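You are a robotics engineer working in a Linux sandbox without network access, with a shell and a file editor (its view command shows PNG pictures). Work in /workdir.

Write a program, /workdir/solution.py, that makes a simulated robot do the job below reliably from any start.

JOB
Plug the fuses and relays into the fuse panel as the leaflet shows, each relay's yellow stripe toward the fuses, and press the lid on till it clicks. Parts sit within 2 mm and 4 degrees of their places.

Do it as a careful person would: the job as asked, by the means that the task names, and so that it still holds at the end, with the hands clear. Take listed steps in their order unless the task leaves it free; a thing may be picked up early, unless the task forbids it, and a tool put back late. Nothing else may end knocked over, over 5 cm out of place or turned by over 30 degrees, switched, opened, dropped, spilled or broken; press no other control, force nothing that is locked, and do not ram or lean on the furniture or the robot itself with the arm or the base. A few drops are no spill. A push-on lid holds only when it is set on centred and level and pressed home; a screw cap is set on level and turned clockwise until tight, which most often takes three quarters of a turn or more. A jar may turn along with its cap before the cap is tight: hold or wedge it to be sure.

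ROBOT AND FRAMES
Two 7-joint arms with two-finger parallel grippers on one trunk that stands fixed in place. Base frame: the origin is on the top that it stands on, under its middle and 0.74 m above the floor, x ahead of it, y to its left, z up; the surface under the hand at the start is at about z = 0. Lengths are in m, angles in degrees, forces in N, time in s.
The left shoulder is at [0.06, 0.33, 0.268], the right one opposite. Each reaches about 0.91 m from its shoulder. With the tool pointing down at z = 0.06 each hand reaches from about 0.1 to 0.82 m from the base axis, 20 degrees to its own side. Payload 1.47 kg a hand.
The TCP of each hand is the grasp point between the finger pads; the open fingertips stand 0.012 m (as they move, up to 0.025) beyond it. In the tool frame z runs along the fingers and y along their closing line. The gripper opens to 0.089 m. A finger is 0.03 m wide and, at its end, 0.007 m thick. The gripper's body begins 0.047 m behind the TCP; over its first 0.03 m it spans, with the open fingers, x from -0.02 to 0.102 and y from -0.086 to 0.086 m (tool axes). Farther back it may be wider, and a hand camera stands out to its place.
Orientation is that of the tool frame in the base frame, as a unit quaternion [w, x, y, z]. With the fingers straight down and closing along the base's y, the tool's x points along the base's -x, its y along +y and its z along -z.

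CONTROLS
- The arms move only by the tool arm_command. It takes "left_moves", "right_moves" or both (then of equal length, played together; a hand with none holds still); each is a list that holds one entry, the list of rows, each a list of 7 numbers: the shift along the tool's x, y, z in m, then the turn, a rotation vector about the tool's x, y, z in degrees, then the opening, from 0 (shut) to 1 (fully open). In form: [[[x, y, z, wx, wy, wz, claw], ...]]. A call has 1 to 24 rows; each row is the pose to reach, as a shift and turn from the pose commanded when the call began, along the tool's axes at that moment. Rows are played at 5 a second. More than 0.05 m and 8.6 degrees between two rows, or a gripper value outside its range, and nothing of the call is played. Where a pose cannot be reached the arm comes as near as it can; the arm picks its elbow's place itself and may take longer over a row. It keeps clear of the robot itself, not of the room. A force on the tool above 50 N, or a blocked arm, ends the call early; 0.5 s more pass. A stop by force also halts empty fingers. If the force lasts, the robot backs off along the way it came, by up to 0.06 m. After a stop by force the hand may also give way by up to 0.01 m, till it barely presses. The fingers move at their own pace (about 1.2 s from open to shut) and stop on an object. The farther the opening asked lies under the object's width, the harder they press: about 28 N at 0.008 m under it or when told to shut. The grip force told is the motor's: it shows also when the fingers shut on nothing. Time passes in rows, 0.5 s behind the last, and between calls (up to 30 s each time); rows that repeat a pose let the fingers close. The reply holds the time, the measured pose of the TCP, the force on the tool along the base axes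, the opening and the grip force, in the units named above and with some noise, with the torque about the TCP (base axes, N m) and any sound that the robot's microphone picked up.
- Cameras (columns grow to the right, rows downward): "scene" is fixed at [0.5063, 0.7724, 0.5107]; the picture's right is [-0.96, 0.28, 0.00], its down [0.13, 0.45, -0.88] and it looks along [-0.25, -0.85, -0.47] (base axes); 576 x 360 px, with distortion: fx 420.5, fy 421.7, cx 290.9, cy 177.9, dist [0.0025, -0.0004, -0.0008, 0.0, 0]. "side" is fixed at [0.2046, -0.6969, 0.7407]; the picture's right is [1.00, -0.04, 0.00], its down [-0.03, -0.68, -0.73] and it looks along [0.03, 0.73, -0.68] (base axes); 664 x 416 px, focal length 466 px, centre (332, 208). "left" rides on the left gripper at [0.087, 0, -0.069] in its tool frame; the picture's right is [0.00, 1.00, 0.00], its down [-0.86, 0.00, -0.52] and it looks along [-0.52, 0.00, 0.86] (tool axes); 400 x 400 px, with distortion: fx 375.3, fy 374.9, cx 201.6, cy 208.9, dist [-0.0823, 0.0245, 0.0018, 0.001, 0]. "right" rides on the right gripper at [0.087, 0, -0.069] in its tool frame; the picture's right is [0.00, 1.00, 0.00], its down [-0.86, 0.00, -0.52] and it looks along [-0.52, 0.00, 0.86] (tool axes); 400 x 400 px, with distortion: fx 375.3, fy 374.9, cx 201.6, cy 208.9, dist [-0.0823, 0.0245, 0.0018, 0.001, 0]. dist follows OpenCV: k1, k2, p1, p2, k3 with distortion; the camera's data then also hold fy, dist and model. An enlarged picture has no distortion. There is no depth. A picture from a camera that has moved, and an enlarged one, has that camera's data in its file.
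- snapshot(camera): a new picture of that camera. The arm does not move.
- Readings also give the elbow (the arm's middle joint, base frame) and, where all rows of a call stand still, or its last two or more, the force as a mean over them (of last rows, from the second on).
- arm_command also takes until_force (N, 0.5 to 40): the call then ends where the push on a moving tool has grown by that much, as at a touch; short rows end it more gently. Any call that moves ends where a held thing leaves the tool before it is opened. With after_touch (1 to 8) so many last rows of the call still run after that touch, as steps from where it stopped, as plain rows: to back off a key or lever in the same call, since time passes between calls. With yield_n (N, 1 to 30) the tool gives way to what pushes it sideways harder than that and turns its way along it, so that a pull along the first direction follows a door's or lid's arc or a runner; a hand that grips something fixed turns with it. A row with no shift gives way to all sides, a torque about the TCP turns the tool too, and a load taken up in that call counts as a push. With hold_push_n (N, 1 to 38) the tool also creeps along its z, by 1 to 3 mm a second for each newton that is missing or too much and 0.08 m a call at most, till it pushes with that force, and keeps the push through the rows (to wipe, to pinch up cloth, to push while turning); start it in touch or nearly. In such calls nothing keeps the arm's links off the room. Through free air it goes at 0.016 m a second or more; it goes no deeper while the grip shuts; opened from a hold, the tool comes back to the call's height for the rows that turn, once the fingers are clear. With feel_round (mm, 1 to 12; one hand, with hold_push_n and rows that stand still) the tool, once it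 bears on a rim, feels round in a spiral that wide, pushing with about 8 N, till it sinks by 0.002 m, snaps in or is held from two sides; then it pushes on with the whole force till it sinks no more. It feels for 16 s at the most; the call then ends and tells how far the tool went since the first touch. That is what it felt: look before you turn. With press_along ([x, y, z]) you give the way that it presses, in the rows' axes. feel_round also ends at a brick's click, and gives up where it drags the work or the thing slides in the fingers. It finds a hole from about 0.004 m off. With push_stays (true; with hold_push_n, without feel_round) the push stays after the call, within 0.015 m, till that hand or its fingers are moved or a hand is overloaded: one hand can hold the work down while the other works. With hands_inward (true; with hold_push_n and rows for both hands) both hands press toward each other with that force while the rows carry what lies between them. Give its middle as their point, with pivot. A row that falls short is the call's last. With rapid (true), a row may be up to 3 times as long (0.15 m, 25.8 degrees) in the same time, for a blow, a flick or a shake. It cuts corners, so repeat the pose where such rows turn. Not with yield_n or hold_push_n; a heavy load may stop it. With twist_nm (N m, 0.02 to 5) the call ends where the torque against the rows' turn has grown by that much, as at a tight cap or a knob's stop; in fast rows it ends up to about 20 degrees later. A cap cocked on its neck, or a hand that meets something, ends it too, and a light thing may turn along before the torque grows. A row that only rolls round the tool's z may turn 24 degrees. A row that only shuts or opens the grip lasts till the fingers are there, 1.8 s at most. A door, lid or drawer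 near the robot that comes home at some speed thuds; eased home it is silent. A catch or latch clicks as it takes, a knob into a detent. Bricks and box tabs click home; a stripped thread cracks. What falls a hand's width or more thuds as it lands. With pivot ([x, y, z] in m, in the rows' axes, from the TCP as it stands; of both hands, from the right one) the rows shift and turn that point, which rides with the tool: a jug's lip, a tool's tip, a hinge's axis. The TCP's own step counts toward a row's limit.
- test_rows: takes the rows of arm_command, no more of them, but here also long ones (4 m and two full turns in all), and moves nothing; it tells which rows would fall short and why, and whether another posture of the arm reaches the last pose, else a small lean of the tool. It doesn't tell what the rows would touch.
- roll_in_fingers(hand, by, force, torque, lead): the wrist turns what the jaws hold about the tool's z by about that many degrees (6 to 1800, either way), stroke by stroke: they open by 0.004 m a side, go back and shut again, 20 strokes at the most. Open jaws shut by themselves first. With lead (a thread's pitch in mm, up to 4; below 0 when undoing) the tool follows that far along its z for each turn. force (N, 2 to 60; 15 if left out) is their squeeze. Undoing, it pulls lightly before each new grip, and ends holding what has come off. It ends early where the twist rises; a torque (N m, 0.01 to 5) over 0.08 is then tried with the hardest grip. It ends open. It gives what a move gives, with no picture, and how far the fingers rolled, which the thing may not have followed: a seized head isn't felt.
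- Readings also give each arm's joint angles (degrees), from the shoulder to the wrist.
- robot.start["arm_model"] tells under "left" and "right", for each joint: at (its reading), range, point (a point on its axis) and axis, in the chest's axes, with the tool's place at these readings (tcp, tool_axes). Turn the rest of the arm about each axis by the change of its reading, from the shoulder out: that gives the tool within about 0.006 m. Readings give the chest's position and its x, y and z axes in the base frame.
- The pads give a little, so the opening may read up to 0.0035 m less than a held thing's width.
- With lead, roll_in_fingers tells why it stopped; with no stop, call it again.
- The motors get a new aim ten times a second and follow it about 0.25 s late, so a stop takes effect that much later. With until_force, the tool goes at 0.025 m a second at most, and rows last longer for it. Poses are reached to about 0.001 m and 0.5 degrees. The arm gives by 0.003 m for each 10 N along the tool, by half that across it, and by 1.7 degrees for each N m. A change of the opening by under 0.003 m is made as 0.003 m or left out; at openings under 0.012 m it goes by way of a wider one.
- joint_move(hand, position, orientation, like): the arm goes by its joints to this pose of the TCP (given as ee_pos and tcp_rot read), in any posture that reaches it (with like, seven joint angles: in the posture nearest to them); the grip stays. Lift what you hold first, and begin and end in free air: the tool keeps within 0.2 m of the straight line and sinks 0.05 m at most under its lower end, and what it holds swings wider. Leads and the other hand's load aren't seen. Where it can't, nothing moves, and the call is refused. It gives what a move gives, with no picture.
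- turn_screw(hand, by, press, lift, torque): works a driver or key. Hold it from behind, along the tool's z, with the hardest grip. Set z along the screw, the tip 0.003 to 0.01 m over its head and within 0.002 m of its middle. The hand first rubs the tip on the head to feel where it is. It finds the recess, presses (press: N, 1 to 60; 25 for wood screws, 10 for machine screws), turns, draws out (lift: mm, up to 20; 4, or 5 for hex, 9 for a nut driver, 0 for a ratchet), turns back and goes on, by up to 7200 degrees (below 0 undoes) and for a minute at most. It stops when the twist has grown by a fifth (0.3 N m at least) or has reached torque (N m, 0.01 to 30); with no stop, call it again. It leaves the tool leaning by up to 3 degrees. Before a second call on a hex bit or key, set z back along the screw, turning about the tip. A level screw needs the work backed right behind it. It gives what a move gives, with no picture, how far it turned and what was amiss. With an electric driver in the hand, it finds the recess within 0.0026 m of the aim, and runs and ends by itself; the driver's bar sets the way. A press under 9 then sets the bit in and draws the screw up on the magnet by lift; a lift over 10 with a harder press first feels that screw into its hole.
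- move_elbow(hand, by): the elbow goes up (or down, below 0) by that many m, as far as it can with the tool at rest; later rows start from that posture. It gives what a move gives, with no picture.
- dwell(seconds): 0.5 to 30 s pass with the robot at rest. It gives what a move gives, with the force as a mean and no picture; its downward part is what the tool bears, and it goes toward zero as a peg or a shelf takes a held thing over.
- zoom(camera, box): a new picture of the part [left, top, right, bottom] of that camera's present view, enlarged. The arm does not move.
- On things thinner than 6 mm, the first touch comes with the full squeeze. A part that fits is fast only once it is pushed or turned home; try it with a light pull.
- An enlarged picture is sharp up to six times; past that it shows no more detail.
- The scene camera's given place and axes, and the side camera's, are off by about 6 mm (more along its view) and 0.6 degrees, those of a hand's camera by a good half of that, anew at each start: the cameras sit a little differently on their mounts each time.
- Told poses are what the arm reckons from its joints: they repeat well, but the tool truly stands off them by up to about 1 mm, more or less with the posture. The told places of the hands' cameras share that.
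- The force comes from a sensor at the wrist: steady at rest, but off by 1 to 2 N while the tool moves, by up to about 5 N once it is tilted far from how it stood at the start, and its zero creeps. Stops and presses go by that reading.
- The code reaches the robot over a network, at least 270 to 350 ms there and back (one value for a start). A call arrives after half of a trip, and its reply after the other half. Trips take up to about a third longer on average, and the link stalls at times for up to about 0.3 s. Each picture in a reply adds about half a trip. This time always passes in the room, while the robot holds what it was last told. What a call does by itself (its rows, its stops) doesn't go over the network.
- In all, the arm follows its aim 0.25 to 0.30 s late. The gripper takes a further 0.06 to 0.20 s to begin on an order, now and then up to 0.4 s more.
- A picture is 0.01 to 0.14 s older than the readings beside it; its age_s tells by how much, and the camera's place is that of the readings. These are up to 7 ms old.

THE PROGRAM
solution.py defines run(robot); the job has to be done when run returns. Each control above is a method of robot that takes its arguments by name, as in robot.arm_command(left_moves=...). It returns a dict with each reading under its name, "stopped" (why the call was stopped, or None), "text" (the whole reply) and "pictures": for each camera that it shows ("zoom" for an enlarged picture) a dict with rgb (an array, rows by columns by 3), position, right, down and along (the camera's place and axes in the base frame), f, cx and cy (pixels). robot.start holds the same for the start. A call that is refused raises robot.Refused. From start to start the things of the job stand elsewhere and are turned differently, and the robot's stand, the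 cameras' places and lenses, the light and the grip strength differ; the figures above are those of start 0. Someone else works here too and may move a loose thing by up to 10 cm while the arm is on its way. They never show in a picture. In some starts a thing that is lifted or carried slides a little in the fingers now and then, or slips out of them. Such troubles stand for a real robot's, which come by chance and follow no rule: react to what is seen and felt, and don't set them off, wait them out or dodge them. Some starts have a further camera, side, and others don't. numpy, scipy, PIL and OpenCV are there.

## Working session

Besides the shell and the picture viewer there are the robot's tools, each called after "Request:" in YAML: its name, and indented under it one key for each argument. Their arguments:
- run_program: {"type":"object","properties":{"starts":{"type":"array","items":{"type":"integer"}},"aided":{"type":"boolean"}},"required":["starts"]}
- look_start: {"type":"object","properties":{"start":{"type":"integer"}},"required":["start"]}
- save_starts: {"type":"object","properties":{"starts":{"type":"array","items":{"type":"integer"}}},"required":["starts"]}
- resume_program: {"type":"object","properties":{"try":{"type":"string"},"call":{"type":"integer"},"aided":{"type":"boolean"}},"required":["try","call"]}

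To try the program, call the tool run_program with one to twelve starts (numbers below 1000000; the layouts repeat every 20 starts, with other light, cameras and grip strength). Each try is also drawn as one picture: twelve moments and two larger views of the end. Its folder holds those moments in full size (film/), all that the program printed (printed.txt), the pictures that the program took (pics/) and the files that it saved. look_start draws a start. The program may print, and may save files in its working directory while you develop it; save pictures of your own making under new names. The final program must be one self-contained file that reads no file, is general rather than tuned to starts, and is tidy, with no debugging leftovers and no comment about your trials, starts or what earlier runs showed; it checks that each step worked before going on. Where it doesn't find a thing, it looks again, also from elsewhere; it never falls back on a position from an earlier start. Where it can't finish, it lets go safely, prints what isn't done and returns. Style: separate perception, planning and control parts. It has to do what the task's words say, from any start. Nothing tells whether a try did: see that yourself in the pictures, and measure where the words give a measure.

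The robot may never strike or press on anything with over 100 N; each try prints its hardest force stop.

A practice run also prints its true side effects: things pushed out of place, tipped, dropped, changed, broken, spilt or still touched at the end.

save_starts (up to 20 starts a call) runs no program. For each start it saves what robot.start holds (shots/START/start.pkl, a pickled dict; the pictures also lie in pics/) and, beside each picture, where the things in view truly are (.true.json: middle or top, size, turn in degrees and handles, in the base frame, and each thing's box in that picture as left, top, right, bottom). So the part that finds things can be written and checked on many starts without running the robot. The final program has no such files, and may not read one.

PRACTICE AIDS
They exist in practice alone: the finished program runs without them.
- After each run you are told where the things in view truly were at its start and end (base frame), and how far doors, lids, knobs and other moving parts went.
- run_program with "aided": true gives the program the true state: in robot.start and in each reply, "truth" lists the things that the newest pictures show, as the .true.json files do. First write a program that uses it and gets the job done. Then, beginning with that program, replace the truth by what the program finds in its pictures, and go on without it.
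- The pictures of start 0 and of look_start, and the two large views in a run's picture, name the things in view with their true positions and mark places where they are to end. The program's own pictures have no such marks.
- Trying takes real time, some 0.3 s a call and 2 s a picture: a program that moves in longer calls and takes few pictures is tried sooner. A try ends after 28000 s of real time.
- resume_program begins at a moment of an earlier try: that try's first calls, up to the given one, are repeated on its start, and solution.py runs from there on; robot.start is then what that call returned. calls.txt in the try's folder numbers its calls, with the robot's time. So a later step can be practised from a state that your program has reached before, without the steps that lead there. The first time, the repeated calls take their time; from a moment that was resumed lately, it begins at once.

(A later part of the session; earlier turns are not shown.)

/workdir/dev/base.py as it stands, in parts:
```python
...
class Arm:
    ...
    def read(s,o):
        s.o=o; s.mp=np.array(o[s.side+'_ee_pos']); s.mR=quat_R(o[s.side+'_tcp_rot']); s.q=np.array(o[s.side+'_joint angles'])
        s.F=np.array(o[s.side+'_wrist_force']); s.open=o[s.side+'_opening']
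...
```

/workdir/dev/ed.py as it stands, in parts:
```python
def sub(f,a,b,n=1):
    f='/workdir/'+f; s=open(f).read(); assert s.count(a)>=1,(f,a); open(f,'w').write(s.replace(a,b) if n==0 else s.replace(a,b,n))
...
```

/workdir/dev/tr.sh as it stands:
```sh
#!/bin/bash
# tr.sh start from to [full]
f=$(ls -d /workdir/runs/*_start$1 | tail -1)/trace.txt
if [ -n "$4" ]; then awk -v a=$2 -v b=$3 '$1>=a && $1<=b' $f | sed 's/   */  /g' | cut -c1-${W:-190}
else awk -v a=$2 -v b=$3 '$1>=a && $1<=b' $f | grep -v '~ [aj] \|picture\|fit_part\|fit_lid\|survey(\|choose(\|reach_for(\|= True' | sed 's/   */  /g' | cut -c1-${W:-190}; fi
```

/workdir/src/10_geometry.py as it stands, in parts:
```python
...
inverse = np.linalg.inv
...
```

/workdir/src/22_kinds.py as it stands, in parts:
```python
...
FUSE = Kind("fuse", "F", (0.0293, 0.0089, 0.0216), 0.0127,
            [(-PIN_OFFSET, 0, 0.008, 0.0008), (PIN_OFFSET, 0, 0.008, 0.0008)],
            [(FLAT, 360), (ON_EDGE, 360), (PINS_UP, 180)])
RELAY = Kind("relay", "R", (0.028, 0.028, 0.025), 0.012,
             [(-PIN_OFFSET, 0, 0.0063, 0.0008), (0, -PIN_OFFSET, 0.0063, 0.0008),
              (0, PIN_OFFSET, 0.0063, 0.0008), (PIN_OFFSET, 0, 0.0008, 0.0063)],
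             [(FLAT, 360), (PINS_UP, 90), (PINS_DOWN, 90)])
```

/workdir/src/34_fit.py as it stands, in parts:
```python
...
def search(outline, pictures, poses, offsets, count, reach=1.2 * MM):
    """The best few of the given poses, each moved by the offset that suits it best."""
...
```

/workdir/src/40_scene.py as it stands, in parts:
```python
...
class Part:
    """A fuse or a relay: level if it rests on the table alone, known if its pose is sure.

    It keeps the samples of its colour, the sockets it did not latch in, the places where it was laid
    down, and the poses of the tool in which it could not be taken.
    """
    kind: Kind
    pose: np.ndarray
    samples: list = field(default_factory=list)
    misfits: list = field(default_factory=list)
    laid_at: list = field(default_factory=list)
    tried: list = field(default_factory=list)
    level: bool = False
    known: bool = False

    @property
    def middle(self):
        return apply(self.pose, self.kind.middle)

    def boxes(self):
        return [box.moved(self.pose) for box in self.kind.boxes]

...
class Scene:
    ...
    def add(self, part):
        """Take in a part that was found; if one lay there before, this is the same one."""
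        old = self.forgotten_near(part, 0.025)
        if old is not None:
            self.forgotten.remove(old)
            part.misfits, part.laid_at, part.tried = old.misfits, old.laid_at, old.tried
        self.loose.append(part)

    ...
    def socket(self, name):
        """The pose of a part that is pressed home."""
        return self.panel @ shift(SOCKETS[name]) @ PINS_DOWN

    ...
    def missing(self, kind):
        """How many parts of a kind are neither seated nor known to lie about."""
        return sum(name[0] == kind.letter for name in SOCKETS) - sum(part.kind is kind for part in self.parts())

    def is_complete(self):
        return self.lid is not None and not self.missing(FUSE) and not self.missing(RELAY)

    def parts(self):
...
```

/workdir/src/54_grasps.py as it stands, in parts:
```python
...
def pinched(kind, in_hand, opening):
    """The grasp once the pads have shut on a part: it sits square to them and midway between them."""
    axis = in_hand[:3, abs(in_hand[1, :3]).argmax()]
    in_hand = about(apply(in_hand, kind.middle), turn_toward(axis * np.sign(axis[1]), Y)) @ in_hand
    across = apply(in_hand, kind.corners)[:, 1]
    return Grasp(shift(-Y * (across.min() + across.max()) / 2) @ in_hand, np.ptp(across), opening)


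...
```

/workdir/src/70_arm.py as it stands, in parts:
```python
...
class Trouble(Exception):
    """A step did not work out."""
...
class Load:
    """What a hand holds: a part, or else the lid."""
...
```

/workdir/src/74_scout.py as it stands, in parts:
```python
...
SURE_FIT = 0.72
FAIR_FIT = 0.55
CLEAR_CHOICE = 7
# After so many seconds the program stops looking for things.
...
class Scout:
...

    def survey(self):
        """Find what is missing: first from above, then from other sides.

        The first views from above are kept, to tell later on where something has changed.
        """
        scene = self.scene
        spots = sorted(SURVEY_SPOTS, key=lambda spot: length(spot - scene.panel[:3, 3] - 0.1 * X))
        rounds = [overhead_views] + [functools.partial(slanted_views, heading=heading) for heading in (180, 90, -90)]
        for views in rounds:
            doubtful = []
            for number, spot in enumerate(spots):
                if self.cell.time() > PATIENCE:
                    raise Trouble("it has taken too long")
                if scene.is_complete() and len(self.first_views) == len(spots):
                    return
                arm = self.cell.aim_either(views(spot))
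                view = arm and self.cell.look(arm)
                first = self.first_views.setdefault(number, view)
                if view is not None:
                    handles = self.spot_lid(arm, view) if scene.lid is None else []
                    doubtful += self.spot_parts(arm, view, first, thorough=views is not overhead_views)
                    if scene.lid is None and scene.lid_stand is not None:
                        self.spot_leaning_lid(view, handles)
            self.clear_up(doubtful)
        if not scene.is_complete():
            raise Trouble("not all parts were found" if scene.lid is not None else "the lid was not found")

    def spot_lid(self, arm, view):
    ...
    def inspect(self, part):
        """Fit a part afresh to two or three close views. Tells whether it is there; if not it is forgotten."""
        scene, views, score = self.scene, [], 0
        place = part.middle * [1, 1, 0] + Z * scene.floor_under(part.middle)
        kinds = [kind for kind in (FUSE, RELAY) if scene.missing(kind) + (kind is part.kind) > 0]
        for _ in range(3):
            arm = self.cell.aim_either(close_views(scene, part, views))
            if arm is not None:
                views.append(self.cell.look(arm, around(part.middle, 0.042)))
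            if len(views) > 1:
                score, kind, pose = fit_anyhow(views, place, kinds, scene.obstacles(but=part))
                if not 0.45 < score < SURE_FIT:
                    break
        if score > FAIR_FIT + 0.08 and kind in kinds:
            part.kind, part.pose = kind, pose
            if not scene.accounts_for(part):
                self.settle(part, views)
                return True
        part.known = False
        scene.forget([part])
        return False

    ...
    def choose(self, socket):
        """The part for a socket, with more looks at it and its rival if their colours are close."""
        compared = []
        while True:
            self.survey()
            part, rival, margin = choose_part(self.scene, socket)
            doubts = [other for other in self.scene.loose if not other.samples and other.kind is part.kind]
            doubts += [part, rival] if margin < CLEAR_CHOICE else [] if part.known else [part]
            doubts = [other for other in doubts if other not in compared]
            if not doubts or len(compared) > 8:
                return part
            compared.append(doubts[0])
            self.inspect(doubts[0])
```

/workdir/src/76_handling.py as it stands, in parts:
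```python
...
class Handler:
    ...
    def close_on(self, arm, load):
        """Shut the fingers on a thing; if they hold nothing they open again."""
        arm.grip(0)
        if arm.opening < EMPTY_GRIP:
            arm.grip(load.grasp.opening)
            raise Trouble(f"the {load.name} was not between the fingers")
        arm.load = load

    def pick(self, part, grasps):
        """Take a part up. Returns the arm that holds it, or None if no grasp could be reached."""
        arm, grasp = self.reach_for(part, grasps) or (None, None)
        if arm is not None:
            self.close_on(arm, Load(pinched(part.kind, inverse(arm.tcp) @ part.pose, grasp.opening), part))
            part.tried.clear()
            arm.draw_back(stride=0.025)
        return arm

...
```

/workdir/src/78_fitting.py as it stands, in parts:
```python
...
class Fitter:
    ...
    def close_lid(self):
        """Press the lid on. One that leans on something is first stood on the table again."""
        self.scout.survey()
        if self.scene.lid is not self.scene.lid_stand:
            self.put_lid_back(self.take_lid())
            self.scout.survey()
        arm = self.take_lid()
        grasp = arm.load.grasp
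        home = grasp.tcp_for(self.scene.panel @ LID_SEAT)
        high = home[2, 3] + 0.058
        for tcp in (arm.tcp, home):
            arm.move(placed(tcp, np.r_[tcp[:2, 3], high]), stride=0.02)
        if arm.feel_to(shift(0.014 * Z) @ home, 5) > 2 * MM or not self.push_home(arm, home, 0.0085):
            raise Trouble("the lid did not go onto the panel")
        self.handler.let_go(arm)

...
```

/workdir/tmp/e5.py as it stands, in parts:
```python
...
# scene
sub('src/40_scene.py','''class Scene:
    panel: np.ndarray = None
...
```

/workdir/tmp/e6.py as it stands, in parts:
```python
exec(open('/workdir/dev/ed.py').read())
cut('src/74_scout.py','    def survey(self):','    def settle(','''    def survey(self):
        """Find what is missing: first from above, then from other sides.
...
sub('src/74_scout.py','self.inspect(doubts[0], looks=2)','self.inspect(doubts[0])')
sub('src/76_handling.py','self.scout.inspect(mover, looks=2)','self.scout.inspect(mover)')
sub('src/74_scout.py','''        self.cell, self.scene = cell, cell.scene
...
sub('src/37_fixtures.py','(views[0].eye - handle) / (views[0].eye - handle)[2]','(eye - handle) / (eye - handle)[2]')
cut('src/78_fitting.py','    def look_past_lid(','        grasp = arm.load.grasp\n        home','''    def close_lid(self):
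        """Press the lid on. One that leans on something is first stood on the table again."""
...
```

```bash
cd /workdir && cat > tmp/t60.py <<'E'
import re,glob,numpy as np
S=[]
for f in sorted(glob.glob('runs/01[6789]_start*/trace.txt')):
    L=open(f).read().splitlines()
    for i,l in enumerate(L):
        if ' inspect(' in l and '!!' not in l:
            ind=len(l[12:])-len(l[12:].lstrip()); sc={}
            for m in L[i+1:]:
                k=re.search(r'(fit_part|fit_tumbled)\((\[[^\]]*\]).* = \[([-\d.]+),(\w+)',m)
                if k: sc[k.group(2)]=max(sc.get(k.group(2),(0,''))  ,(float(k.group(3)),k.group(4)))
                if re.match(r' *= (True|False)',m[12:]): 
                    if sc: S.append((f.split('/')[1],l.split()[0],list(sc.values())[-1],m.split()[-1]))
                    break
T=[s for s in S if s[3]=='True']
print(len(T),np.percentile([s[2][0] for s in T],[0,5,10,25,50,75]))
print([(s[0],s[1],s[2]) for s in T if s[2][0]<0.75])
print(sorted(s[2][0] for s in S if s[3]=='False' ))
E
python3 tmp/t60.py
```

```text
176 [0.6705   0.711925 0.75815  0.7968   0.8469   0.8968  ]
[('016_start52', '118', (0.7123, 'P')), ('016_start52', '622', (0.7414, 'P')), ('017_start51', '140', (0.7366, 'P')), ('017_start56', '364', (0.7232, 'relay')), ('017_start59', '515', (0.7108, 'fuse')), ('017_start60', '331', (0.7154, 'P')), ('017_start70', '213', (0.7332, 'P')), ('018_start54', '575', (0.6721, 'relay')), ('018_start64', '196', (0.7082, 'relay')), ('018_start73', '352', (0.6885, 'relay')), ('018_start73', '357', (0.6874, 'relay')), ('018_start73', '2104', (0.748, 'relay')), ('019_start72', '375', (0.7368, 'relay')), ('019_start72', '444', (0.6976, 'fuse')), ('019_start72', '661', (0.6705, 'fuse')), ('019_start77', '382', (0.6777, 'relay')), ('019_start77',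 '419', (0.6882, 'relay'))]
[0.2617, 0.2733, 0.2781, 0.2827, 0.2829, 0.2841, 0.2855, 0.2885, 0.2937, 0.2942, 0.2959, 0.2965, 0.2977, 0.2991, 0.3005, 0.3012, 0.3019, 0.3032, 0.3053, 0.3056, 0.3059, 0.3059, 0.307, 0.3071, 0.3077, 0.3079, 0.3081, 0.309, 0.3096, 0.3108, 0.3126, 0.313, 0.3133, 0.3136, 0.3138, 0.3153, 0.3161, 0.3162, 0.3166, 0.3168, 0.3183, 0.3184, 0.3193, 0.3193, 0.3196, 0.3199, 0.3202, 0.3202, 0.3206, 0.3215, 0.3227, 0.3227, 0.3228, 0.3232, 0.3232, 0.3233, 0.3234, 0.3242, 0.3242, 0.3242, 0.3244, 0.3247, 0.3249, 0.3252, 0.3255, 0.3256, 0.3258, 0.3263, 0.3265, 0.3266, 0.3267, 0.3267, 0.3268, 0.3268, 0.3273, 0.3275, 0.3278, 0.3281, 0.3281, 0.3284, 0.3291, 0.3291, 0.3297, 0.3298, 0.3298, 0.3299, 0.3301, 0.3301, 0.3302, 0.3302, 0.3304, 0.3305, 0.3305, 0.3306, 0.3306, 0.3309, 0.3315, 0.3318, 0.3323, 0.3324, 0.3324, 0.3325, 0.3326, 0.3326, 0.3327, 0.3329, 0.333, 0.3334, 0.3334, 0.3334, 0.3335, 0.3341, 0.3341, 0.3342, 0.3343, 0.3343, 0.3345, 0.3345, 0.3348, 0.3349, 0.3349, 0.335, 0.3351, 0.3352, 0.3352, 0.3356, 0.3356, 0.3357, 0.3359, 0.3361, 0.3363, 0.3363, 0.3364, 0.3368, 0.3369, 0.3371, 0.3372, 0.3374, 0.3376, 0.3377, 0.3377, 0.338, 0.3382, 0.3386, 0.3387, 0.3388, 0.339, 0.3391, 0.3393, 0.3396, 0.3396, 0.3399, 0.3415, 0.3415, 0.3417, 0.3419, 0.3421, 0.3422, 0.3425, 0.3426, 0.3428, 0.343, 0.3432, 0.3433, 0.3435, 0.3436, 0.3436, 0.3437, 0.3441, 0.3444, 0.3444, 0.3445, 0.3445, 0.3447, 0.3448, 0.3454, 0.3454, 0.3455, 0.3456, 0.3457, 0.3459, 0.3463, 0.3468, 0.3469, 0.3471, 0.3471, 0.3475, 0.3475, 0.3479, 0.348, 0.3483, 0.3485, 0.3487, 0.3491, 0.3493, 0.3494, 0.3494, 0.3501, 0.3501, 0.3503, 0.3504, 0.3505, 0.3511, 0.3516, 0.3516, 0.3517, 0.3519, 0.352, 0.3523, 0.3524, 0.3525, 0.3526, 0.3527, 0.353, 0.3531, 0.3532, 0.3534, 0.3535, 0.3538, 0.3538, 0.354, 0.3541, 0.3544,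 0.3546, 0.3546, 0.3547, 0.3549, 0.3551, 0.3553, 0.3557, 0.3564, 0.357, 0.3576, 0.3577, 0.3578, 0.3579, 0.3579, 0.3579, 0.358, 0.3582, 0.3584, 0.3584, 0.3586, 0.359, 0.3591, 0.3591, 0.3593, 0.3595, 0.3597, 0.3599, 0.36, 0.3602, 0.3602, 0.3605, 0.3606, 0.3607, 0.3607, 0.3611, 0.3612, 0.3613, 0.3613, 0.3617, 0.3618, 0.362, 0.3622, 0.3623, 0.3628, 0.3629, 0.3629, 0.3631, 0.3634, 0.3636, 0.3639, 0.3641, 0.3643, 0.3643, 0.3644, 0.3645, 0.3645, 0.3646, 0.365, 0.365, 0.3651, 0.3653, 0.3654, 0.3654, 0.3655, 0.3657, 0.3659, 0.3661, 0.3662, 0.3662, 0.3667, 0.3669, 0.367, 0.367, 0.3671, 0.3672, 0.3673, 0.3676, 0.3676, 0.3677, 0.3677, 0.3679, 0.3679, 0.368, 0.368, 0.3681, 0.3681, 0.3682, 0.3684, 0.3684, 0.3685, 0.3685, 0.3686, 0.3688, 0.3688, 0.3688, 0.369, 0.3693, 0.3694, 0.3698, 0.37, 0.37, 0.3701, 0.3701, 0.3704, 0.3706, 0.3707, 0.3707, 0.371, 0.3711, 0.3712, 0.3712, 0.3713, 0.3714, 0.3716, 0.3717, 0.3719, 0.372, 0.372, 0.3723, 0.3723, 0.3723, 0.3723, 0.3725, 0.3725, 0.3726, 0.3727, 0.3727, 0.3728, 0.3728, 0.373, 0.3732, 0.3733, 0.3733, 0.3735, 0.3735, 0.3736, 0.3737, 0.3738, 0.3739, 0.3741, 0.3741, 0.3742, 0.3742, 0.3743, 0.3744, 0.3747, 0.3747, 0.3748, 0.3749, 0.375, 0.3751, 0.3751, 0.3751, 0.3751, 0.3751, 0.3752, 0.3753, 0.3755, 0.3755, 0.3756, 0.3756, 0.3764, 0.3764, 0.3764, 0.3764, 0.3765, 0.3766, 0.3768, 0.3769, 0.377, 0.377, 0.3771, 0.3772, 0.3772, 0.3776, 0.3777, 0.3777, 0.3778, 0.3779, 0.378, 0.378, 0.378, 0.3781, 0.3781, 0.3782, 0.3783, 0.3784, 0.3784, 0.3784, 0.3785, 0.3787, 0.3788, 0.3788, 0.3789, 0.379, 0.379, 0.3792, 0.3792, 0.3792, 0.3794, 0.3795, 0.3796, 0.3796, 0.3796, 0.3797, 0.3798, 0.3799, 0.3799, 0.3799, 0.38, 0.38, 0.3801, 0.3802, 0.3803, 0.3806, 0.3808, 0.3808, 0.3808, 0.3809, 0.3809, 0.381, 0.381, 0.381, 0.3811, 0.3812, 0.3813, 0.3813, 0.3813, 0.3814, 0.3815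, 0.3815, 0.3816, 0.3816, 0.3817, 0.382, 0.3821, 0.3822, 0.3823, 0.3824, 0.3829, 0.383, 0.383, 0.3832, 0.3832, 0.3833, 0.3833, 0.3833, 0.3833, 0.3834, 0.3835, 0.3836, 0.3836, 0.3836, 0.3837, 0.3839, 0.3839, 0.384, 0.3841, 0.3841, 0.3842, 0.3842, 0.3842, 0.3842, 0.3843, 0.3843, 0.3843, 0.3844, 0.3844, 0.3845, 0.3845, 0.3846, 0.3846, 0.3847, 0.3848, 0.3848, 0.3849, 0.385, 0.385, 0.385, 0.385, 0.385, 0.3852, 0.3853, 0.3853, 0.3853, 0.3854, 0.3855, 0.3855, 0.3858, 0.3858, 0.386, 0.3861, 0.3862, 0.3862, 0.3862, 0.3863, 0.3863, 0.3864, 0.3864, 0.3864, 0.3865, 0.3867, 0.3867, 0.3868, 0.387, 0.387, 0.387, 0.3871, 0.3872, 0.3874, 0.3875, 0.3875, 0.3875, 0.3877, 0.3877, 0.3877, 0.3877, 0.3877, 0.3878, 0.388, 0.3881, 0.3881, 0.3882, 0.3883, 0.3883, 0.3885, 0.3887, 0.3887, 0.3888, 0.3889, 0.3889, 0.389, 0.3891, 0.3891, 0.3892, 0.3892, 0.3893, 0.3895, 0.3895, 0.3897, 0.3897, 0.3897, 0.3898, 0.3898, 0.3899, 0.39, 0.3901, 0.3901, 0.3902, 0.3902, 0.3902, 0.3903, 0.3904, 0.3904, 0.3906, 0.3907, 0.3908, 0.3909, 0.3911, 0.3912, 0.3913, 0.3914, 0.3915, 0.3915, 0.3916, 0.3916, 0.3917, 0.3917, 0.3918, 0.3918, 0.3918, 0.3919, 0.392, 0.392, 0.3921, 0.3923, 0.3924, 0.3924, 0.3926, 0.3929, 0.393, 0.393, 0.3931, 0.3931, 0.3932, 0.3933, 0.3933, 0.3933, 0.3934, 0.3935, 0.3935, 0.3937, 0.3938, 0.3938, 0.3938, 0.3941, 0.3941, 0.3942, 0.3943, 0.3943, 0.3944, 0.3944, 0.3944, 0.3946, 0.3947, 0.3947, 0.3947, 0.3951, 0.3953, 0.3954, 0.3955, 0.3955, 0.3957, 0.3958, 0.3959, 0.3959, 0.3959, 0.3959, 0.396, 0.3961, 0.3961, 0.3962, 0.3963, 0.3963, 0.3964, 0.3966, 0.3967, 0.3968, 0.3969, 0.397, 0.397, 0.397, 0.3971, 0.3971, 0.3973, 0.3974, 0.3974, 0.3976, 0.3976, 0.3978, 0.3979, 0.3979, 0.398, 0.398, 0.398, 0.3981, 0.3981, 0.3982, 0.3983, 0.3983, 0.3983, 0.3984, 0.3985, 0.3986, 0.3986, 0.3986, 0.3987, 0.3987, 0.3987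, 0.3988, 0.3989, 0.3989, 0.3991, 0.3992, 0.3992, 0.3993, 0.3993, 0.3993, 0.3994, 0.3996, 0.3996, 0.3997, 0.3997, 0.3999, 0.3999, 0.3999, 0.4, 0.4001, 0.4001, 0.4001, 0.4001, 0.4002, 0.4002, 0.4004, 0.4008, 0.4009, 0.401, 0.4012, 0.4013, 0.4014, 0.4014, 0.4016, 0.4016, 0.4018, 0.4019, 0.4019, 0.402, 0.4022, 0.4022, 0.4023, 0.4023, 0.4024, 0.4026, 0.4028, 0.4028, 0.4031, 0.4031, 0.4031, 0.4032, 0.4037, 0.4038, 0.4038, 0.4039, 0.4039, 0.404, 0.4044, 0.4047, 0.4049, 0.405, 0.4052, 0.4052, 0.4056, 0.4058, 0.4058, 0.4059, 0.4059, 0.4059, 0.406, 0.4061, 0.4062, 0.4064, 0.4064, 0.4064, 0.4065, 0.4066, 0.4068, 0.4068, 0.4068, 0.4069, 0.407, 0.407, 0.4071, 0.4073, 0.4075, 0.4077, 0.4078, 0.4078, 0.4078, 0.4078, 0.4079, 0.408, 0.4081, 0.4081, 0.4082, 0.4082, 0.4082, 0.4083, 0.4083, 0.4086, 0.4086, 0.4088, 0.4089, 0.4089, 0.4089, 0.409, 0.4092, 0.4092, 0.4092, 0.4093, 0.4094, 0.4094, 0.4096, 0.4096, 0.4097, 0.4098, 0.4099, 0.4099, 0.4099, 0.41, 0.4101, 0.4102, 0.4103, 0.4103, 0.4104, 0.4107, 0.4108, 0.4108, 0.4108, 0.411, 0.4115, 0.4115, 0.4116, 0.4116, 0.4116, 0.4118, 0.4123, 0.4127, 0.4127, 0.4127, 0.4129, 0.4134, 0.4134, 0.4137, 0.4137, 0.4138, 0.4139, 0.414, 0.414, 0.4144, 0.4146, 0.4146, 0.4148, 0.4155, 0.4155, 0.4158, 0.4159, 0.4165, 0.4166, 0.4166, 0.4166, 0.4166, 0.417, 0.4177, 0.4178, 0.4184, 0.4189, 0.4192, 0.4196, 0.4196, 0.4197, 0.4198, 0.4198, 0.42, 0.4202, 0.4203, 0.4213, 0.4215, 0.4219, 0.4219, 0.422, 0.4224, 0.4227, 0.4228, 0.423, 0.423, 0.4232, 0.4232, 0.4233, 0.4233, 0.4235, 0.4237, 0.4237, 0.4239, 0.424, 0.4242, 0.4244, 0.4245, 0.4246, 0.4247, 0.4251, 0.4251, 0.4253, 0.4255, 0.4257, 0.4257, 0.4263, 0.4263, 0.4266, 0.4275, 0.4276, 0.428, 0.4293, 0.4293, 0.4298, 0.4298, 0.4305, 0.4305, 0.4309, 0.4316, 0.4317, 0.4318, 0.4321, 0.4327, 0.4329, 0.4335, 0.434, 0.4345, 0.4345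, 0.4357, 0.4359, 0.4364, 0.4365, 0.4371, 0.4377, 0.4381, 0.4381, 0.4387, 0.4389, 0.4394, 0.4397, 0.4399, 0.4404, 0.4405, 0.4414, 0.4418, 0.4418, 0.4422, 0.443, 0.4435, 0.444, 0.4449, 0.4449, 0.4453, 0.4454, 0.4455, 0.447, 0.4471, 0.4472, 0.4478, 0.4479, 0.4493, 0.4495, 0.4501, 0.4504, 0.4507, 0.4526, 0.4534, 0.4576, 0.4618, 0.4619, 0.4622, 0.4639, 0.4648, 0.4673, 0.4676, 0.4677, 0.468, 0.4683, 0.4686, 0.4697, 0.4719, 0.4724, 0.4727, 0.4728, 0.4733, 0.4739, 0.4755, 0.4762, 0.4774, 0.4775, 0.4796, 0.48, 0.4805, 0.4815, 0.4827, 0.4827, 0.4829, 0.4835, 0.4862, 0.4864, 0.4865, 0.4866, 0.4872, 0.4876, 0.4877, 0.4883, 0.4891, 0.4912, 0.4915, 0.4915, 0.4927, 0.4928, 0.4937, 0.4938, 0.4939, 0.494, 0.4942, 0.4945, 0.495, 0.4959, 0.4972, 0.4973, 0.4976, 0.4976, 0.4978, 0.498, 0.4986, 0.5003, 0.5003, 0.5004, 0.5021, 0.5022, 0.5023, 0.5031, 0.5047, 0.5048, 0.5051, 0.5062, 0.5064, 0.5071, 0.5086, 0.5092, 0.5098, 0.5098, 0.5104, 0.5123, 0.5152, 0.5171, 0.5174, 0.5185, 0.5201, 0.5223, 0.5259, 0.5291, 0.5304, 0.5342, 0.5367, 0.5381, 0.5435, 0.5459, 0.546, 0.5609, 0.58, 0.5861, 0.5877, 0.5883, 0.5904, 0.5955, 0.604, 0.605, 0.6152, 0.6161, 0.6186, 0.6209, 0.6268, 0.6303, 0.6317, 0.6323, 0.6327, 0.6355, 0.6408, 0.6893, 0.6902, 0.6906, 0.7201, 0.742, 0.7522, 0.7681, 0.7705, 0.8167, 0.8411, 0.8819, 0.9142]
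```

```bash
cd /workdir && cp -r src tmp/src_v3 && python3 - <<'E'
import sys; sys.path.insert(0,'dev')
from ed import *
f='src/40_scene.py'
sub(f,'''    It keeps the samples of its colour, the sockets it did not latch in, the places where it was laid
    down, and the poses of the tool in which it could not be taken.
    """''','''    It keeps the samples of its colour, the sockets it did not latch in, the places where it was laid
    down, the poses of the tool in which it could not be taken, and whether the fingers missed it.
    """''')
sub(f,'''    level: bool = False
''','''    missed: bool = False
    level: bool = False
''')
sub(f,'''            part.misfits, part.laid_at, part.tried = old.misfits, old.laid_at, old.tried
''','''            part.misfits, part.laid_at, part.tried, part.missed = old.misfits, old.laid_at, old.tried, old.missed
''')
sub(f,'''    def is_complete(self):
        return self.lid is not None and not self.missing(FUSE) and not self.missing(RELAY)
''','''    def knows(self, *kinds):
        """Whether the lid and all parts of these kinds are accounted for."""
        return self.lid is not None and not any(map(self.missing, kinds))
''')
f='src/74_scout.py'
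sub(f,'''    def survey(self):
        """Find what is missing: first from above, then from other sides.

        The first views from above are kept, to tell later on where something has changed.
        """
        scene = self.scene
''','''    def find(self, *kinds):
        """Make sure of the lid and of all parts of these kinds; others may be hidden as yet."""
        if not self.scene.knows(*kinds):
            self.survey()
        if not self.scene.knows(*kinds):
            raise Trouble("the lid was not found" if self.scene.lid is None else "not all parts were found")

    def survey(self):
        """Look for all that is missing: first from above, then from other sides.

        The first views from above are kept, to tell later on where something has changed.
        """
        scene = self.scene
''')
sub(f,"if scene.is_complete() and len(self.first_views) == len(spots):","if scene.knows(FUSE, RELAY) and len(self.first_views) == len(spots):")
sub(f,'''        if not scene.is_complete():
            raise Trouble("not all parts were found" if scene.lid is not None else "the lid was not found")
''','')
sub(f,"if score > FAIR_FIT + 0.08 and kind in kinds:","if score > (SURE_FIT if part.missed else LIKELY_FIT) and kind in kinds:")
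sub(f,"FAIR_FIT = 0.55\n","LIKELY_FIT = 0.63\nFAIR_FIT = 0.55\n")
sub(f,'''            self.survey()
            part, rival''','''            self.find(FUSE if socket[0] == FUSE.letter else RELAY)
            part, rival''')
sub('src/78_fitting.py','self.scout.survey()','self.scout.find()',0)
sub('src/76_handling.py','''            self.close_on(arm, Load(pinched(part.kind, inverse(arm.tcp) @ part.pose, grasp.opening), part))
            part.tried.clear()
''','''            part.missed = True
            self.close_on(arm, Load(pinched(part.kind, inverse(arm.tcp) @ part.pose, grasp.opening), part))
            part.missed, part.tried = False, []
''')
E
grep -n "survey()\|is_complete" src/*.py
cat > dev/lidonly.py <<'E'
PART_DROPS,LID_DROPS=0,2
E
./mk.sh dev/hook.py dev/stress.py dev/lidonly.py
```

```text
src/74_scout.py:91:            self.survey()
2555 solution.py
```

Request:
run_program:
  starts: [54,64,3,9,15,21]

```text
start 54: the program ran to its end; ended at 1525 s after 715 calls; force stops 0; side effects: none; picture: runs/020_start54/film.png
truly, at the start (base frame, m): maxi fuse middle [0.271, 0.202, 0.004], turned -68.0 degrees; maxi fuse middle [0.479, 0.112, 0.004], turned 75.0 degrees; maxi fuse middle [0.323, 0.193, 0.004], turned 82.0 degrees; maxi fuse middle [0.098, -0.007, 0.004], turned 146.0 degrees; maxi fuse middle [0.163, 0.142, 0.004], turned 2.0 degrees; maxi fuse middle [0.493, 0.016, 0.004], turned -123.0 degrees; plug-in relay middle [0.15, -0.239, 0.014], turned 73.0 degrees; plug-in relay middle [0.209, -0.313, 0.014], turned 45.0 degrees; plug-in relay middle [0.233, -0.213, 0.014], turned 115.0 degrees; plug-in relay middle [0.342, -0.525, 0.014], turned 7.0 degrees; fuse panel lid middle [0.44, -0.138, 0.031],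 turned -90.0 degrees; fuse leaflet middle [0.639, -0.133, 0.133], turned -89.0 degrees
truly, at the end (base frame, m): maxi fuse middle [0.286, -0.103, 0.041], turned -90.0 degrees; maxi fuse middle [0.286, -0.227, 0.041], turned -90.0 degrees; maxi fuse middle [0.286, -0.165, 0.041], turned -90.0 degrees; maxi fuse middle [0.286, -0.072, 0.041], turned -90.0 degrees; maxi fuse middle [0.286, -0.134, 0.041], turned -90.0 degrees; maxi fuse middle [0.286, -0.196, 0.041], turned -90.0 degrees; plug-in relay middle [0.334, -0.127, 0.043], turned -91.0 degrees; plug-in relay middle [0.334, -0.22, 0.043], turned -90.0 degrees; plug-in relay middle [0.334, -0.08, 0.044], turned -90.0 degrees; plug-in relay middle [0.334, -0.173, 0.043], turned -90.0 degrees; fuse panel lid middle [0.31, -0.15, 0.058], turned -90.0 degrees; trailer hub middle [0.29, 0.485, 0.03], turned -90.0 degrees; hub oil seal middle [0.25, 0.775, 0.005], turned -90.0 degrees; large taper bearing middle [0.265, 0.855, 0.008], turned -90.0 degrees; hub leaflet middle [0.608, 0.65, 0.133], turned -90.0 degrees
R1: the relay has slid too far for handing over
lid share 0.71
forced drop at [0.347, -0.146, 0.156]
lid: the lid slipped out of the right hand
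lid share 0.94
forced drop at [0.316, -0.148, 0.156]
lid: the lid slipped out of the right hand
left [] calls 715 pics 162 t 1525.0 cpu 106

start 64: the program ran to its end; ended at 1968 s after 880 calls; force stops 1, the hardest at 50 N; side effects: none; picture: runs/020_start64/film.png
truly, at the start (base frame, m): maxi fuse middle [0.159, 0.059, 0.004], turned 3.0 degrees; maxi fuse middle [0.165, -0.089, 0.004], turned -64.0 degrees; maxi fuse middle [0.459, 0.196, 0.004], turned -31.0 degrees; maxi fuse middle [0.135, 0.128, 0.004], turned 111.0 degrees; maxi fuse middle [0.452, 0.129, 0.004], turned 64.0 degrees; maxi fuse middle [0.215, 0.111, 0.004], turned -97.0 degrees; plug-in relay middle [0.282, 0.075, 0.015], turned 173.0 degrees; plug-in relay middle [0.231, -0.374, 0.014], turned 94.0 degrees; plug-in relay middle [0.155, -0.254, 0.014], turned 172.0 degrees; plug-in relay middle [0.497, -0.247, 0.014], turned 45.0 degrees; fuse panel lid middle [0.43, -0.077, 0.031], turned -87.0 degrees; fuse leaflet middle [0.646, -0.047, 0.133], turned -91.0 degrees
truly, at the end (base frame, m): maxi fuse middle [0.286, -0.004, 0.041], turned -90.0 degrees; maxi fuse middle [0.165, -0.089, 0.004], turned -64.0 degrees; maxi fuse middle [0.286, -0.066, 0.041], turned -90.0 degrees; maxi fuse middle [0.286, 0.027, 0.041], turned -90.0 degrees; maxi fuse middle [0.286, -0.034, 0.041], turned -90.0 degrees; maxi fuse middle [0.171, -0.003, 0.004], turned 162.0 degrees; plug-in relay middle [0.334, -0.027, 0.043], turned -90.0 degrees; plug-in relay middle [0.334, -0.12, 0.043], turned -90.0 degrees; plug-in relay middle [0.334, 0.02, 0.043], turned -90.0 degrees; plug-in relay middle [0.334, -0.073, 0.043], turned -90.0 degrees; fuse panel lid middle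 [0.43, -0.077, 0.031], turned -87.0 degrees; trailer hub middle [0.29, 0.585, 0.03], turned -90.0 degrees
R1: the relay was not between the fingers
R3: the relay has slid too far for handing over
F5: the fuse slipped out of the left hand
F5: the fingers met something on their way down
F5: the fuse slipped out of the right hand
Traceback (most recent call last):
  File "solution.py", line 1694, in travel
    if not arm.swing(over, self.scene.fixtures()):
           ~~~~~~~~~^^^^^^^^^^^^^^^^^^^^^^^^^^^^^
  File "solution.py", line 1622, in swing
    self.note(self.robot.joint_move(hand=self.side, position=told[:3, 3].tolist(),
              ~~~~~~~~~~~~~~~~~~~~~^^^^^^^^^^^^^^^^^^^^^^^^^^^^^^^^^^^^^^^^^^^^^^^
  File "solution.py", line 2496, in g
    if _state.get('n',0)>MAXCALLS or time.time()-_T0>MAXREAL: raise SystemError('dev limit')
                                                              ^^^^^^^^^^^^^^^^^^^^^^^^^^^^^^
SystemError: dev limit
left ['F5', 'F6', 'lid'] calls 880 pics 319 t 1967.7 cpu 389

start 3: the program ran to its end; ended at 1932 s after 861 calls; force stops 0; side effects: none; picture: runs/020_start3/film.png
truly, at the start (base frame, m): maxi fuse middle [0.146, -0.037, 0.004], turned 126.0 degrees; maxi fuse middle [0.146, 0.161, 0.004], turned -72.0 degrees; maxi fuse middle [0.232, 0.179, 0.004], turned -4.0 degrees; maxi fuse middle [0.333, -0.018, 0.005], turned 59.0 degrees; maxi fuse middle [0.205, -0.255, 0.004], turned -148.0 degrees; maxi fuse middle [0.445, 0.053, 0.004], turned 131.0 degrees; plug-in relay middle [0.408, -0.24, 0.014], turned -25.0 degrees; plug-in relay middle [0.452, -0.315, 0.014], turned 151.0 degrees; plug-in relay middle [0.215, -0.132, 0.014], turned -147.0 degrees; plug-in relay middle [0.26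, -0.498, 0.014], turned 0.0 degrees; fuse panel lid middle [0.44, -0.092, 0.031], turned -95.0 degrees; fuse leaflet middle [0.633, -0.168, 0.133], turned -91.0 degrees
truly, at the end (base frame, m): maxi fuse middle [0.146, -0.037, 0.004], turned 126.0 degrees; maxi fuse middle [0.146, 0.161, 0.004], turned -72.0 degrees; maxi fuse middle [0.232, 0.179, 0.004], turned -4.0 degrees; maxi fuse middle [0.367, -0.016, 0.004], turned -110.0 degrees; maxi fuse middle [0.205, -0.255, 0.004], turned -148.0 degrees; maxi fuse middle [0.442, 0.156, 0.004], turned 65.0 degrees; plug-in relay middle [0.334, -0.127, 0.043], turned -90.0 degrees; plug-in relay middle [0.334, -0.22, 0.043], turned -90.0 degrees; plug-in relay middle [0.334, -0.08, 0.043], turned -90.0 degrees; plug-in relay middle [0.334, -0.173, 0.043], turned -90.0 degrees; fuse panel lid middle [0.44, -0.092, 0.031], turned -95.0 degrees; trailer hub middle [0.29, 0.485, 0.03], turned -90.0 degrees; hub leaflet middle [0.609, 0.65, 0.133], turned -90.0 degrees
F1: a fuse is out of reach
F1: a fuse is out of reach
F1: a fuse is out of reach
F1: a fuse is out of reach
F1: a fuse is out of reach
F1: a fuse is out of reach
F1: a fuse is out of reach
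F1: a fuse is out of reach
F1: a fuse is out of reach
F1: a fuse is out of reach
F1: a fuse is out of reach
F1: a fuse is out of reach
F1: a fuse is out of reach
F1: a fuse is out of reach
Giving up: F1 failed 14 times. Not done: F1, F2, F3, F4, F5, F6, lid.
left ['F1', 'F2', 'F3', 'F4', 'F5', 'F6', 'lid'] calls 861 pics 456 t 1931.5 cpu 296

start 9: the program ran to its end; ended at 1784 s after 795 calls; force stops 0; side effects: none; picture: runs/020_start9/film.png
truly, at the start (base frame, m): maxi fuse middle [0.225, 0.088, 0.004], turned 66.0 degrees; maxi fuse middle [0.494, 0.189, 0.004], turned 36.0 degrees; maxi fuse middle [0.299, 0.279, 0.004], turned -99.0 degrees; maxi fuse middle [0.48, 0.124, 0.004], turned -54.0 degrees; maxi fuse middle [0.13, 0.086, 0.004], turned -72.0 degrees; maxi fuse middle [0.19, 0.162, 0.004], turned -154.0 degrees; plug-in relay middle [0.117, -0.223, 0.014], turned 172.0 degrees; plug-in relay middle [0.296, -0.182, 0.018], turned -152.0 degrees; plug-in relay middle [0.16, -0.031, 0.014], turned -121.0 degrees; plug-in relay middle [0.202, -0.248, 0.014], turned 36.0 degrees; fuse panel lid middle [0.444, -0.032, 0.031], turned -79.0 degrees; fuse leaflet middle [0.641, -0.085, 0.133], turned -87.0 degrees
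truly, at the end (base frame, m): maxi fuse middle [0.286, -0.003, 0.041], turned -90.0 degrees; maxi fuse middle [0.286, -0.127, 0.041], turned -90.0 degrees; maxi fuse middle [0.286, -0.065, 0.041], turned -90.0 degrees; maxi fuse middle [0.286, 0.028, 0.041], turned -90.0 degrees; maxi fuse middle [0.286, -0.034, 0.041], turned -90.0 degrees; maxi fuse middle [0.286, -0.096, 0.041], turned -90.0 degrees; plug-in relay middle [0.334, -0.027, 0.043], turned -90.0 degrees; plug-in relay middle [0.334, -0.12, 0.043], turned -90.0 degrees; plug-in relay middle [0.334, 0.02, 0.043], turned -90.0 degrees; plug-in relay middle [0.334, -0.073, 0.043], turned -90.0 degrees; fuse panel lid middle [0.31, -0.05, 0.058], turned -90.0 degrees; trailer hub middle [0.29, 0.585, 0.03], turned -90.0 degrees
R2: the relay slipped out of the right hand
F1: the fuse was not between the fingers
lid share 0.43
forced drop at [0.385, -0.039, 0.156]
lid: the lid slipped out of the right hand
lid share 0.91
forced drop at [0.318, -0.049, 0.156]
lid: the lid slipped out of the right hand
lid: the lid slipped out of the right hand
left [] calls 795 pics 206 t 1783.8 cpu 176

start 15: the program ran to its end; ended at 2080 s after 935 calls; force stops 0; side effects: none; picture: runs/020_start15/film.png
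truly, at the start (base frame, m): maxi fuse middle [0.133, 0.108, 0.004], turned 137.0 degrees; maxi fuse middle [0.39, 0.151, 0.004], turned 54.0 degrees; maxi fuse middle [0.092, 0.0, 0.004], turned -81.0 degrees; maxi fuse middle [0.003, 0.125, 0.004], turned -87.0 degrees; maxi fuse middle [0.22, 0.34, 0.004], turned 158.0 degrees; maxi fuse middle [0.419, 0.323, 0.004], turned 74.0 degrees; plug-in relay middle [0.39, -0.238, 0.014], turned 177.0 degrees; plug-in relay middle [0.322, -0.161, 0.014], turned -147.0 degrees; plug-in relay middle [0.078, -0.12, 0.014], turned 98.0 degrees; plug-in relay middle [0.205, -0.14, 0.014], turned -91.0 degrees; fuse panel lid middle [0.338, 0.002, 0.031], turned -100.0 degrees; fuse leaflet middle [0.543, -0.063, 0.133], turned -88.0 degrees
truly, at the end (base frame, m): maxi fuse middle [0.186, 0.047, 0.041], turned -90.0 degrees; maxi fuse middle [0.186, -0.078, 0.041], turned -90.0 degrees; maxi fuse middle [0.186, -0.015, 0.041], turned -90.0 degrees; maxi fuse middle [0.186, 0.078, 0.041], turned -90.0 degrees; maxi fuse middle [0.186, 0.015, 0.041], turned -90.0 degrees; maxi fuse middle [0.186, -0.046, 0.041], turned -90.0 degrees; plug-in relay middle [0.234, 0.023, 0.043], turned -90.0 degrees; plug-in relay middle [0.234, -0.07, 0.043], turned -90.0 degrees; plug-in relay middle [0.234, 0.07, 0.043], turned -90.0 degrees; plug-in relay middle [0.234, -0.023, 0.043], turned -90.0 degrees; fuse panel lid middle [0.385, -0.015, 0.031], turned -84.0 degrees; trailer hub middle [0.19, 0.635, 0.03], turned -90.0 degrees; hub leaflet middle [0.508, 0.8, 0.133], turned -90.0 degrees
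lid share 0.64
forced drop at [0.255, 0.001, 0.156]
lid: the lid slipped out of the left hand
lid: the lid is out of reach
lid: the lid is out of reach
lid: the lid is out of reach
lid: the lid is out of reach
Traceback (most recent call last):
  File "solution.py", line 1694, in travel
    if not arm.swing(over, self.scene.fixtures()):
           ~~~~~~~~~^^^^^^^^^^^^^^^^^^^^^^^^^^^^^
  File "solution.py", line 1622, in swing
    self.note(self.robot.joint_move(hand=self.side, position=told[:3, 3].tolist(),
              ~~~~~~~~~~~~~~~~~~~~~^^^^^^^^^^^^^^^^^^^^^^^^^^^^^^^^^^^^^^^^^^^^^^^
  File "solution.py", line 2496, in g
    if _state.get('n',0)>MAXCALLS or time.time()-_T0>MAXREAL: raise SystemError('dev limit')
                                                              ^^^^^^^^^^^^^^^^^^^^^^^^^^^^^^
SystemError: dev limit
left ['lid'] calls 935 pics 229 t 2079.8 cpu 204

start 21: the program ran to its end; ended at 1789 s after 833 calls; force stops 0; side effects: none; picture: runs/020_start21/film.png
truly, at the start (base frame, m): maxi fuse middle [0.262, 0.075, 0.01], turned 86.0 degrees; maxi fuse middle [0.331, 0.072, 0.004], turned -101.0 degrees; maxi fuse middle [0.106, -0.112, 0.004], turned -44.0 degrees; maxi fuse middle [0.349, 0.293, 0.004], turned 14.0 degrees; maxi fuse middle [0.439, 0.146, 0.004], turned -75.0 degrees; maxi fuse middle [0.376, 0.187, 0.004], turned -127.0 degrees; plug-in relay middle [0.123, -0.171, 0.014], turned -80.0 degrees; plug-in relay middle [0.4, -0.392, 0.014], turned -138.0 degrees; plug-in relay middle [0.34, -0.279, 0.014], turned 117.0 degrees; plug-in relay middle [0.409, -0.282, 0.014], turned 4.0 degrees; fuse panel lid middle [0.413, -0.075, 0.031], turned -94.0 degrees; fuse leaflet middle [0.6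, -0.074, 0.133], turned -89.0 degrees
truly, at the end (base frame, m): maxi fuse middle [0.236, -0.003, 0.041], turned -90.0 degrees; maxi fuse middle [0.236, -0.127, 0.041], turned -90.0 degrees; maxi fuse middle [0.236, -0.065, 0.041], turned -90.0 degrees; maxi fuse middle [0.236, 0.028, 0.042], turned -90.0 degrees; maxi fuse middle [0.236, -0.034, 0.041], turned -90.0 degrees; maxi fuse middle [0.236, -0.096, 0.041], turned -90.0 degrees; plug-in relay middle [0.284, -0.027, 0.043], turned -90.0 degrees; plug-in relay middle [0.284, -0.12, 0.043], turned -90.0 degrees; plug-in relay middle [0.284, 0.02, 0.043], turned -90.0 degrees; plug-in relay middle [0.284, -0.073, 0.043], turned -90.0 degrees; fuse panel lid middle [0.26, -0.05, 0.058], turned -90.0 degrees; trailer hub middle [0.24, 0.585, 0.03], turned -90.0 degrees; hub leaflet middle [0.558, 0.75, 0.133], turned -90.0 degrees
R1: the relay has slid too far for handing over
R2: the relay has slid too far for handing over
R2: the relay slipped out of the right hand
lid: the lid slipped out of the right hand
lid share 0.64
forced drop at [0.308, -0.06, 0.156]
lid: the lid slipped out of the right hand
left [] calls 833 pics 221 t 1788.5 cpu 144
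```

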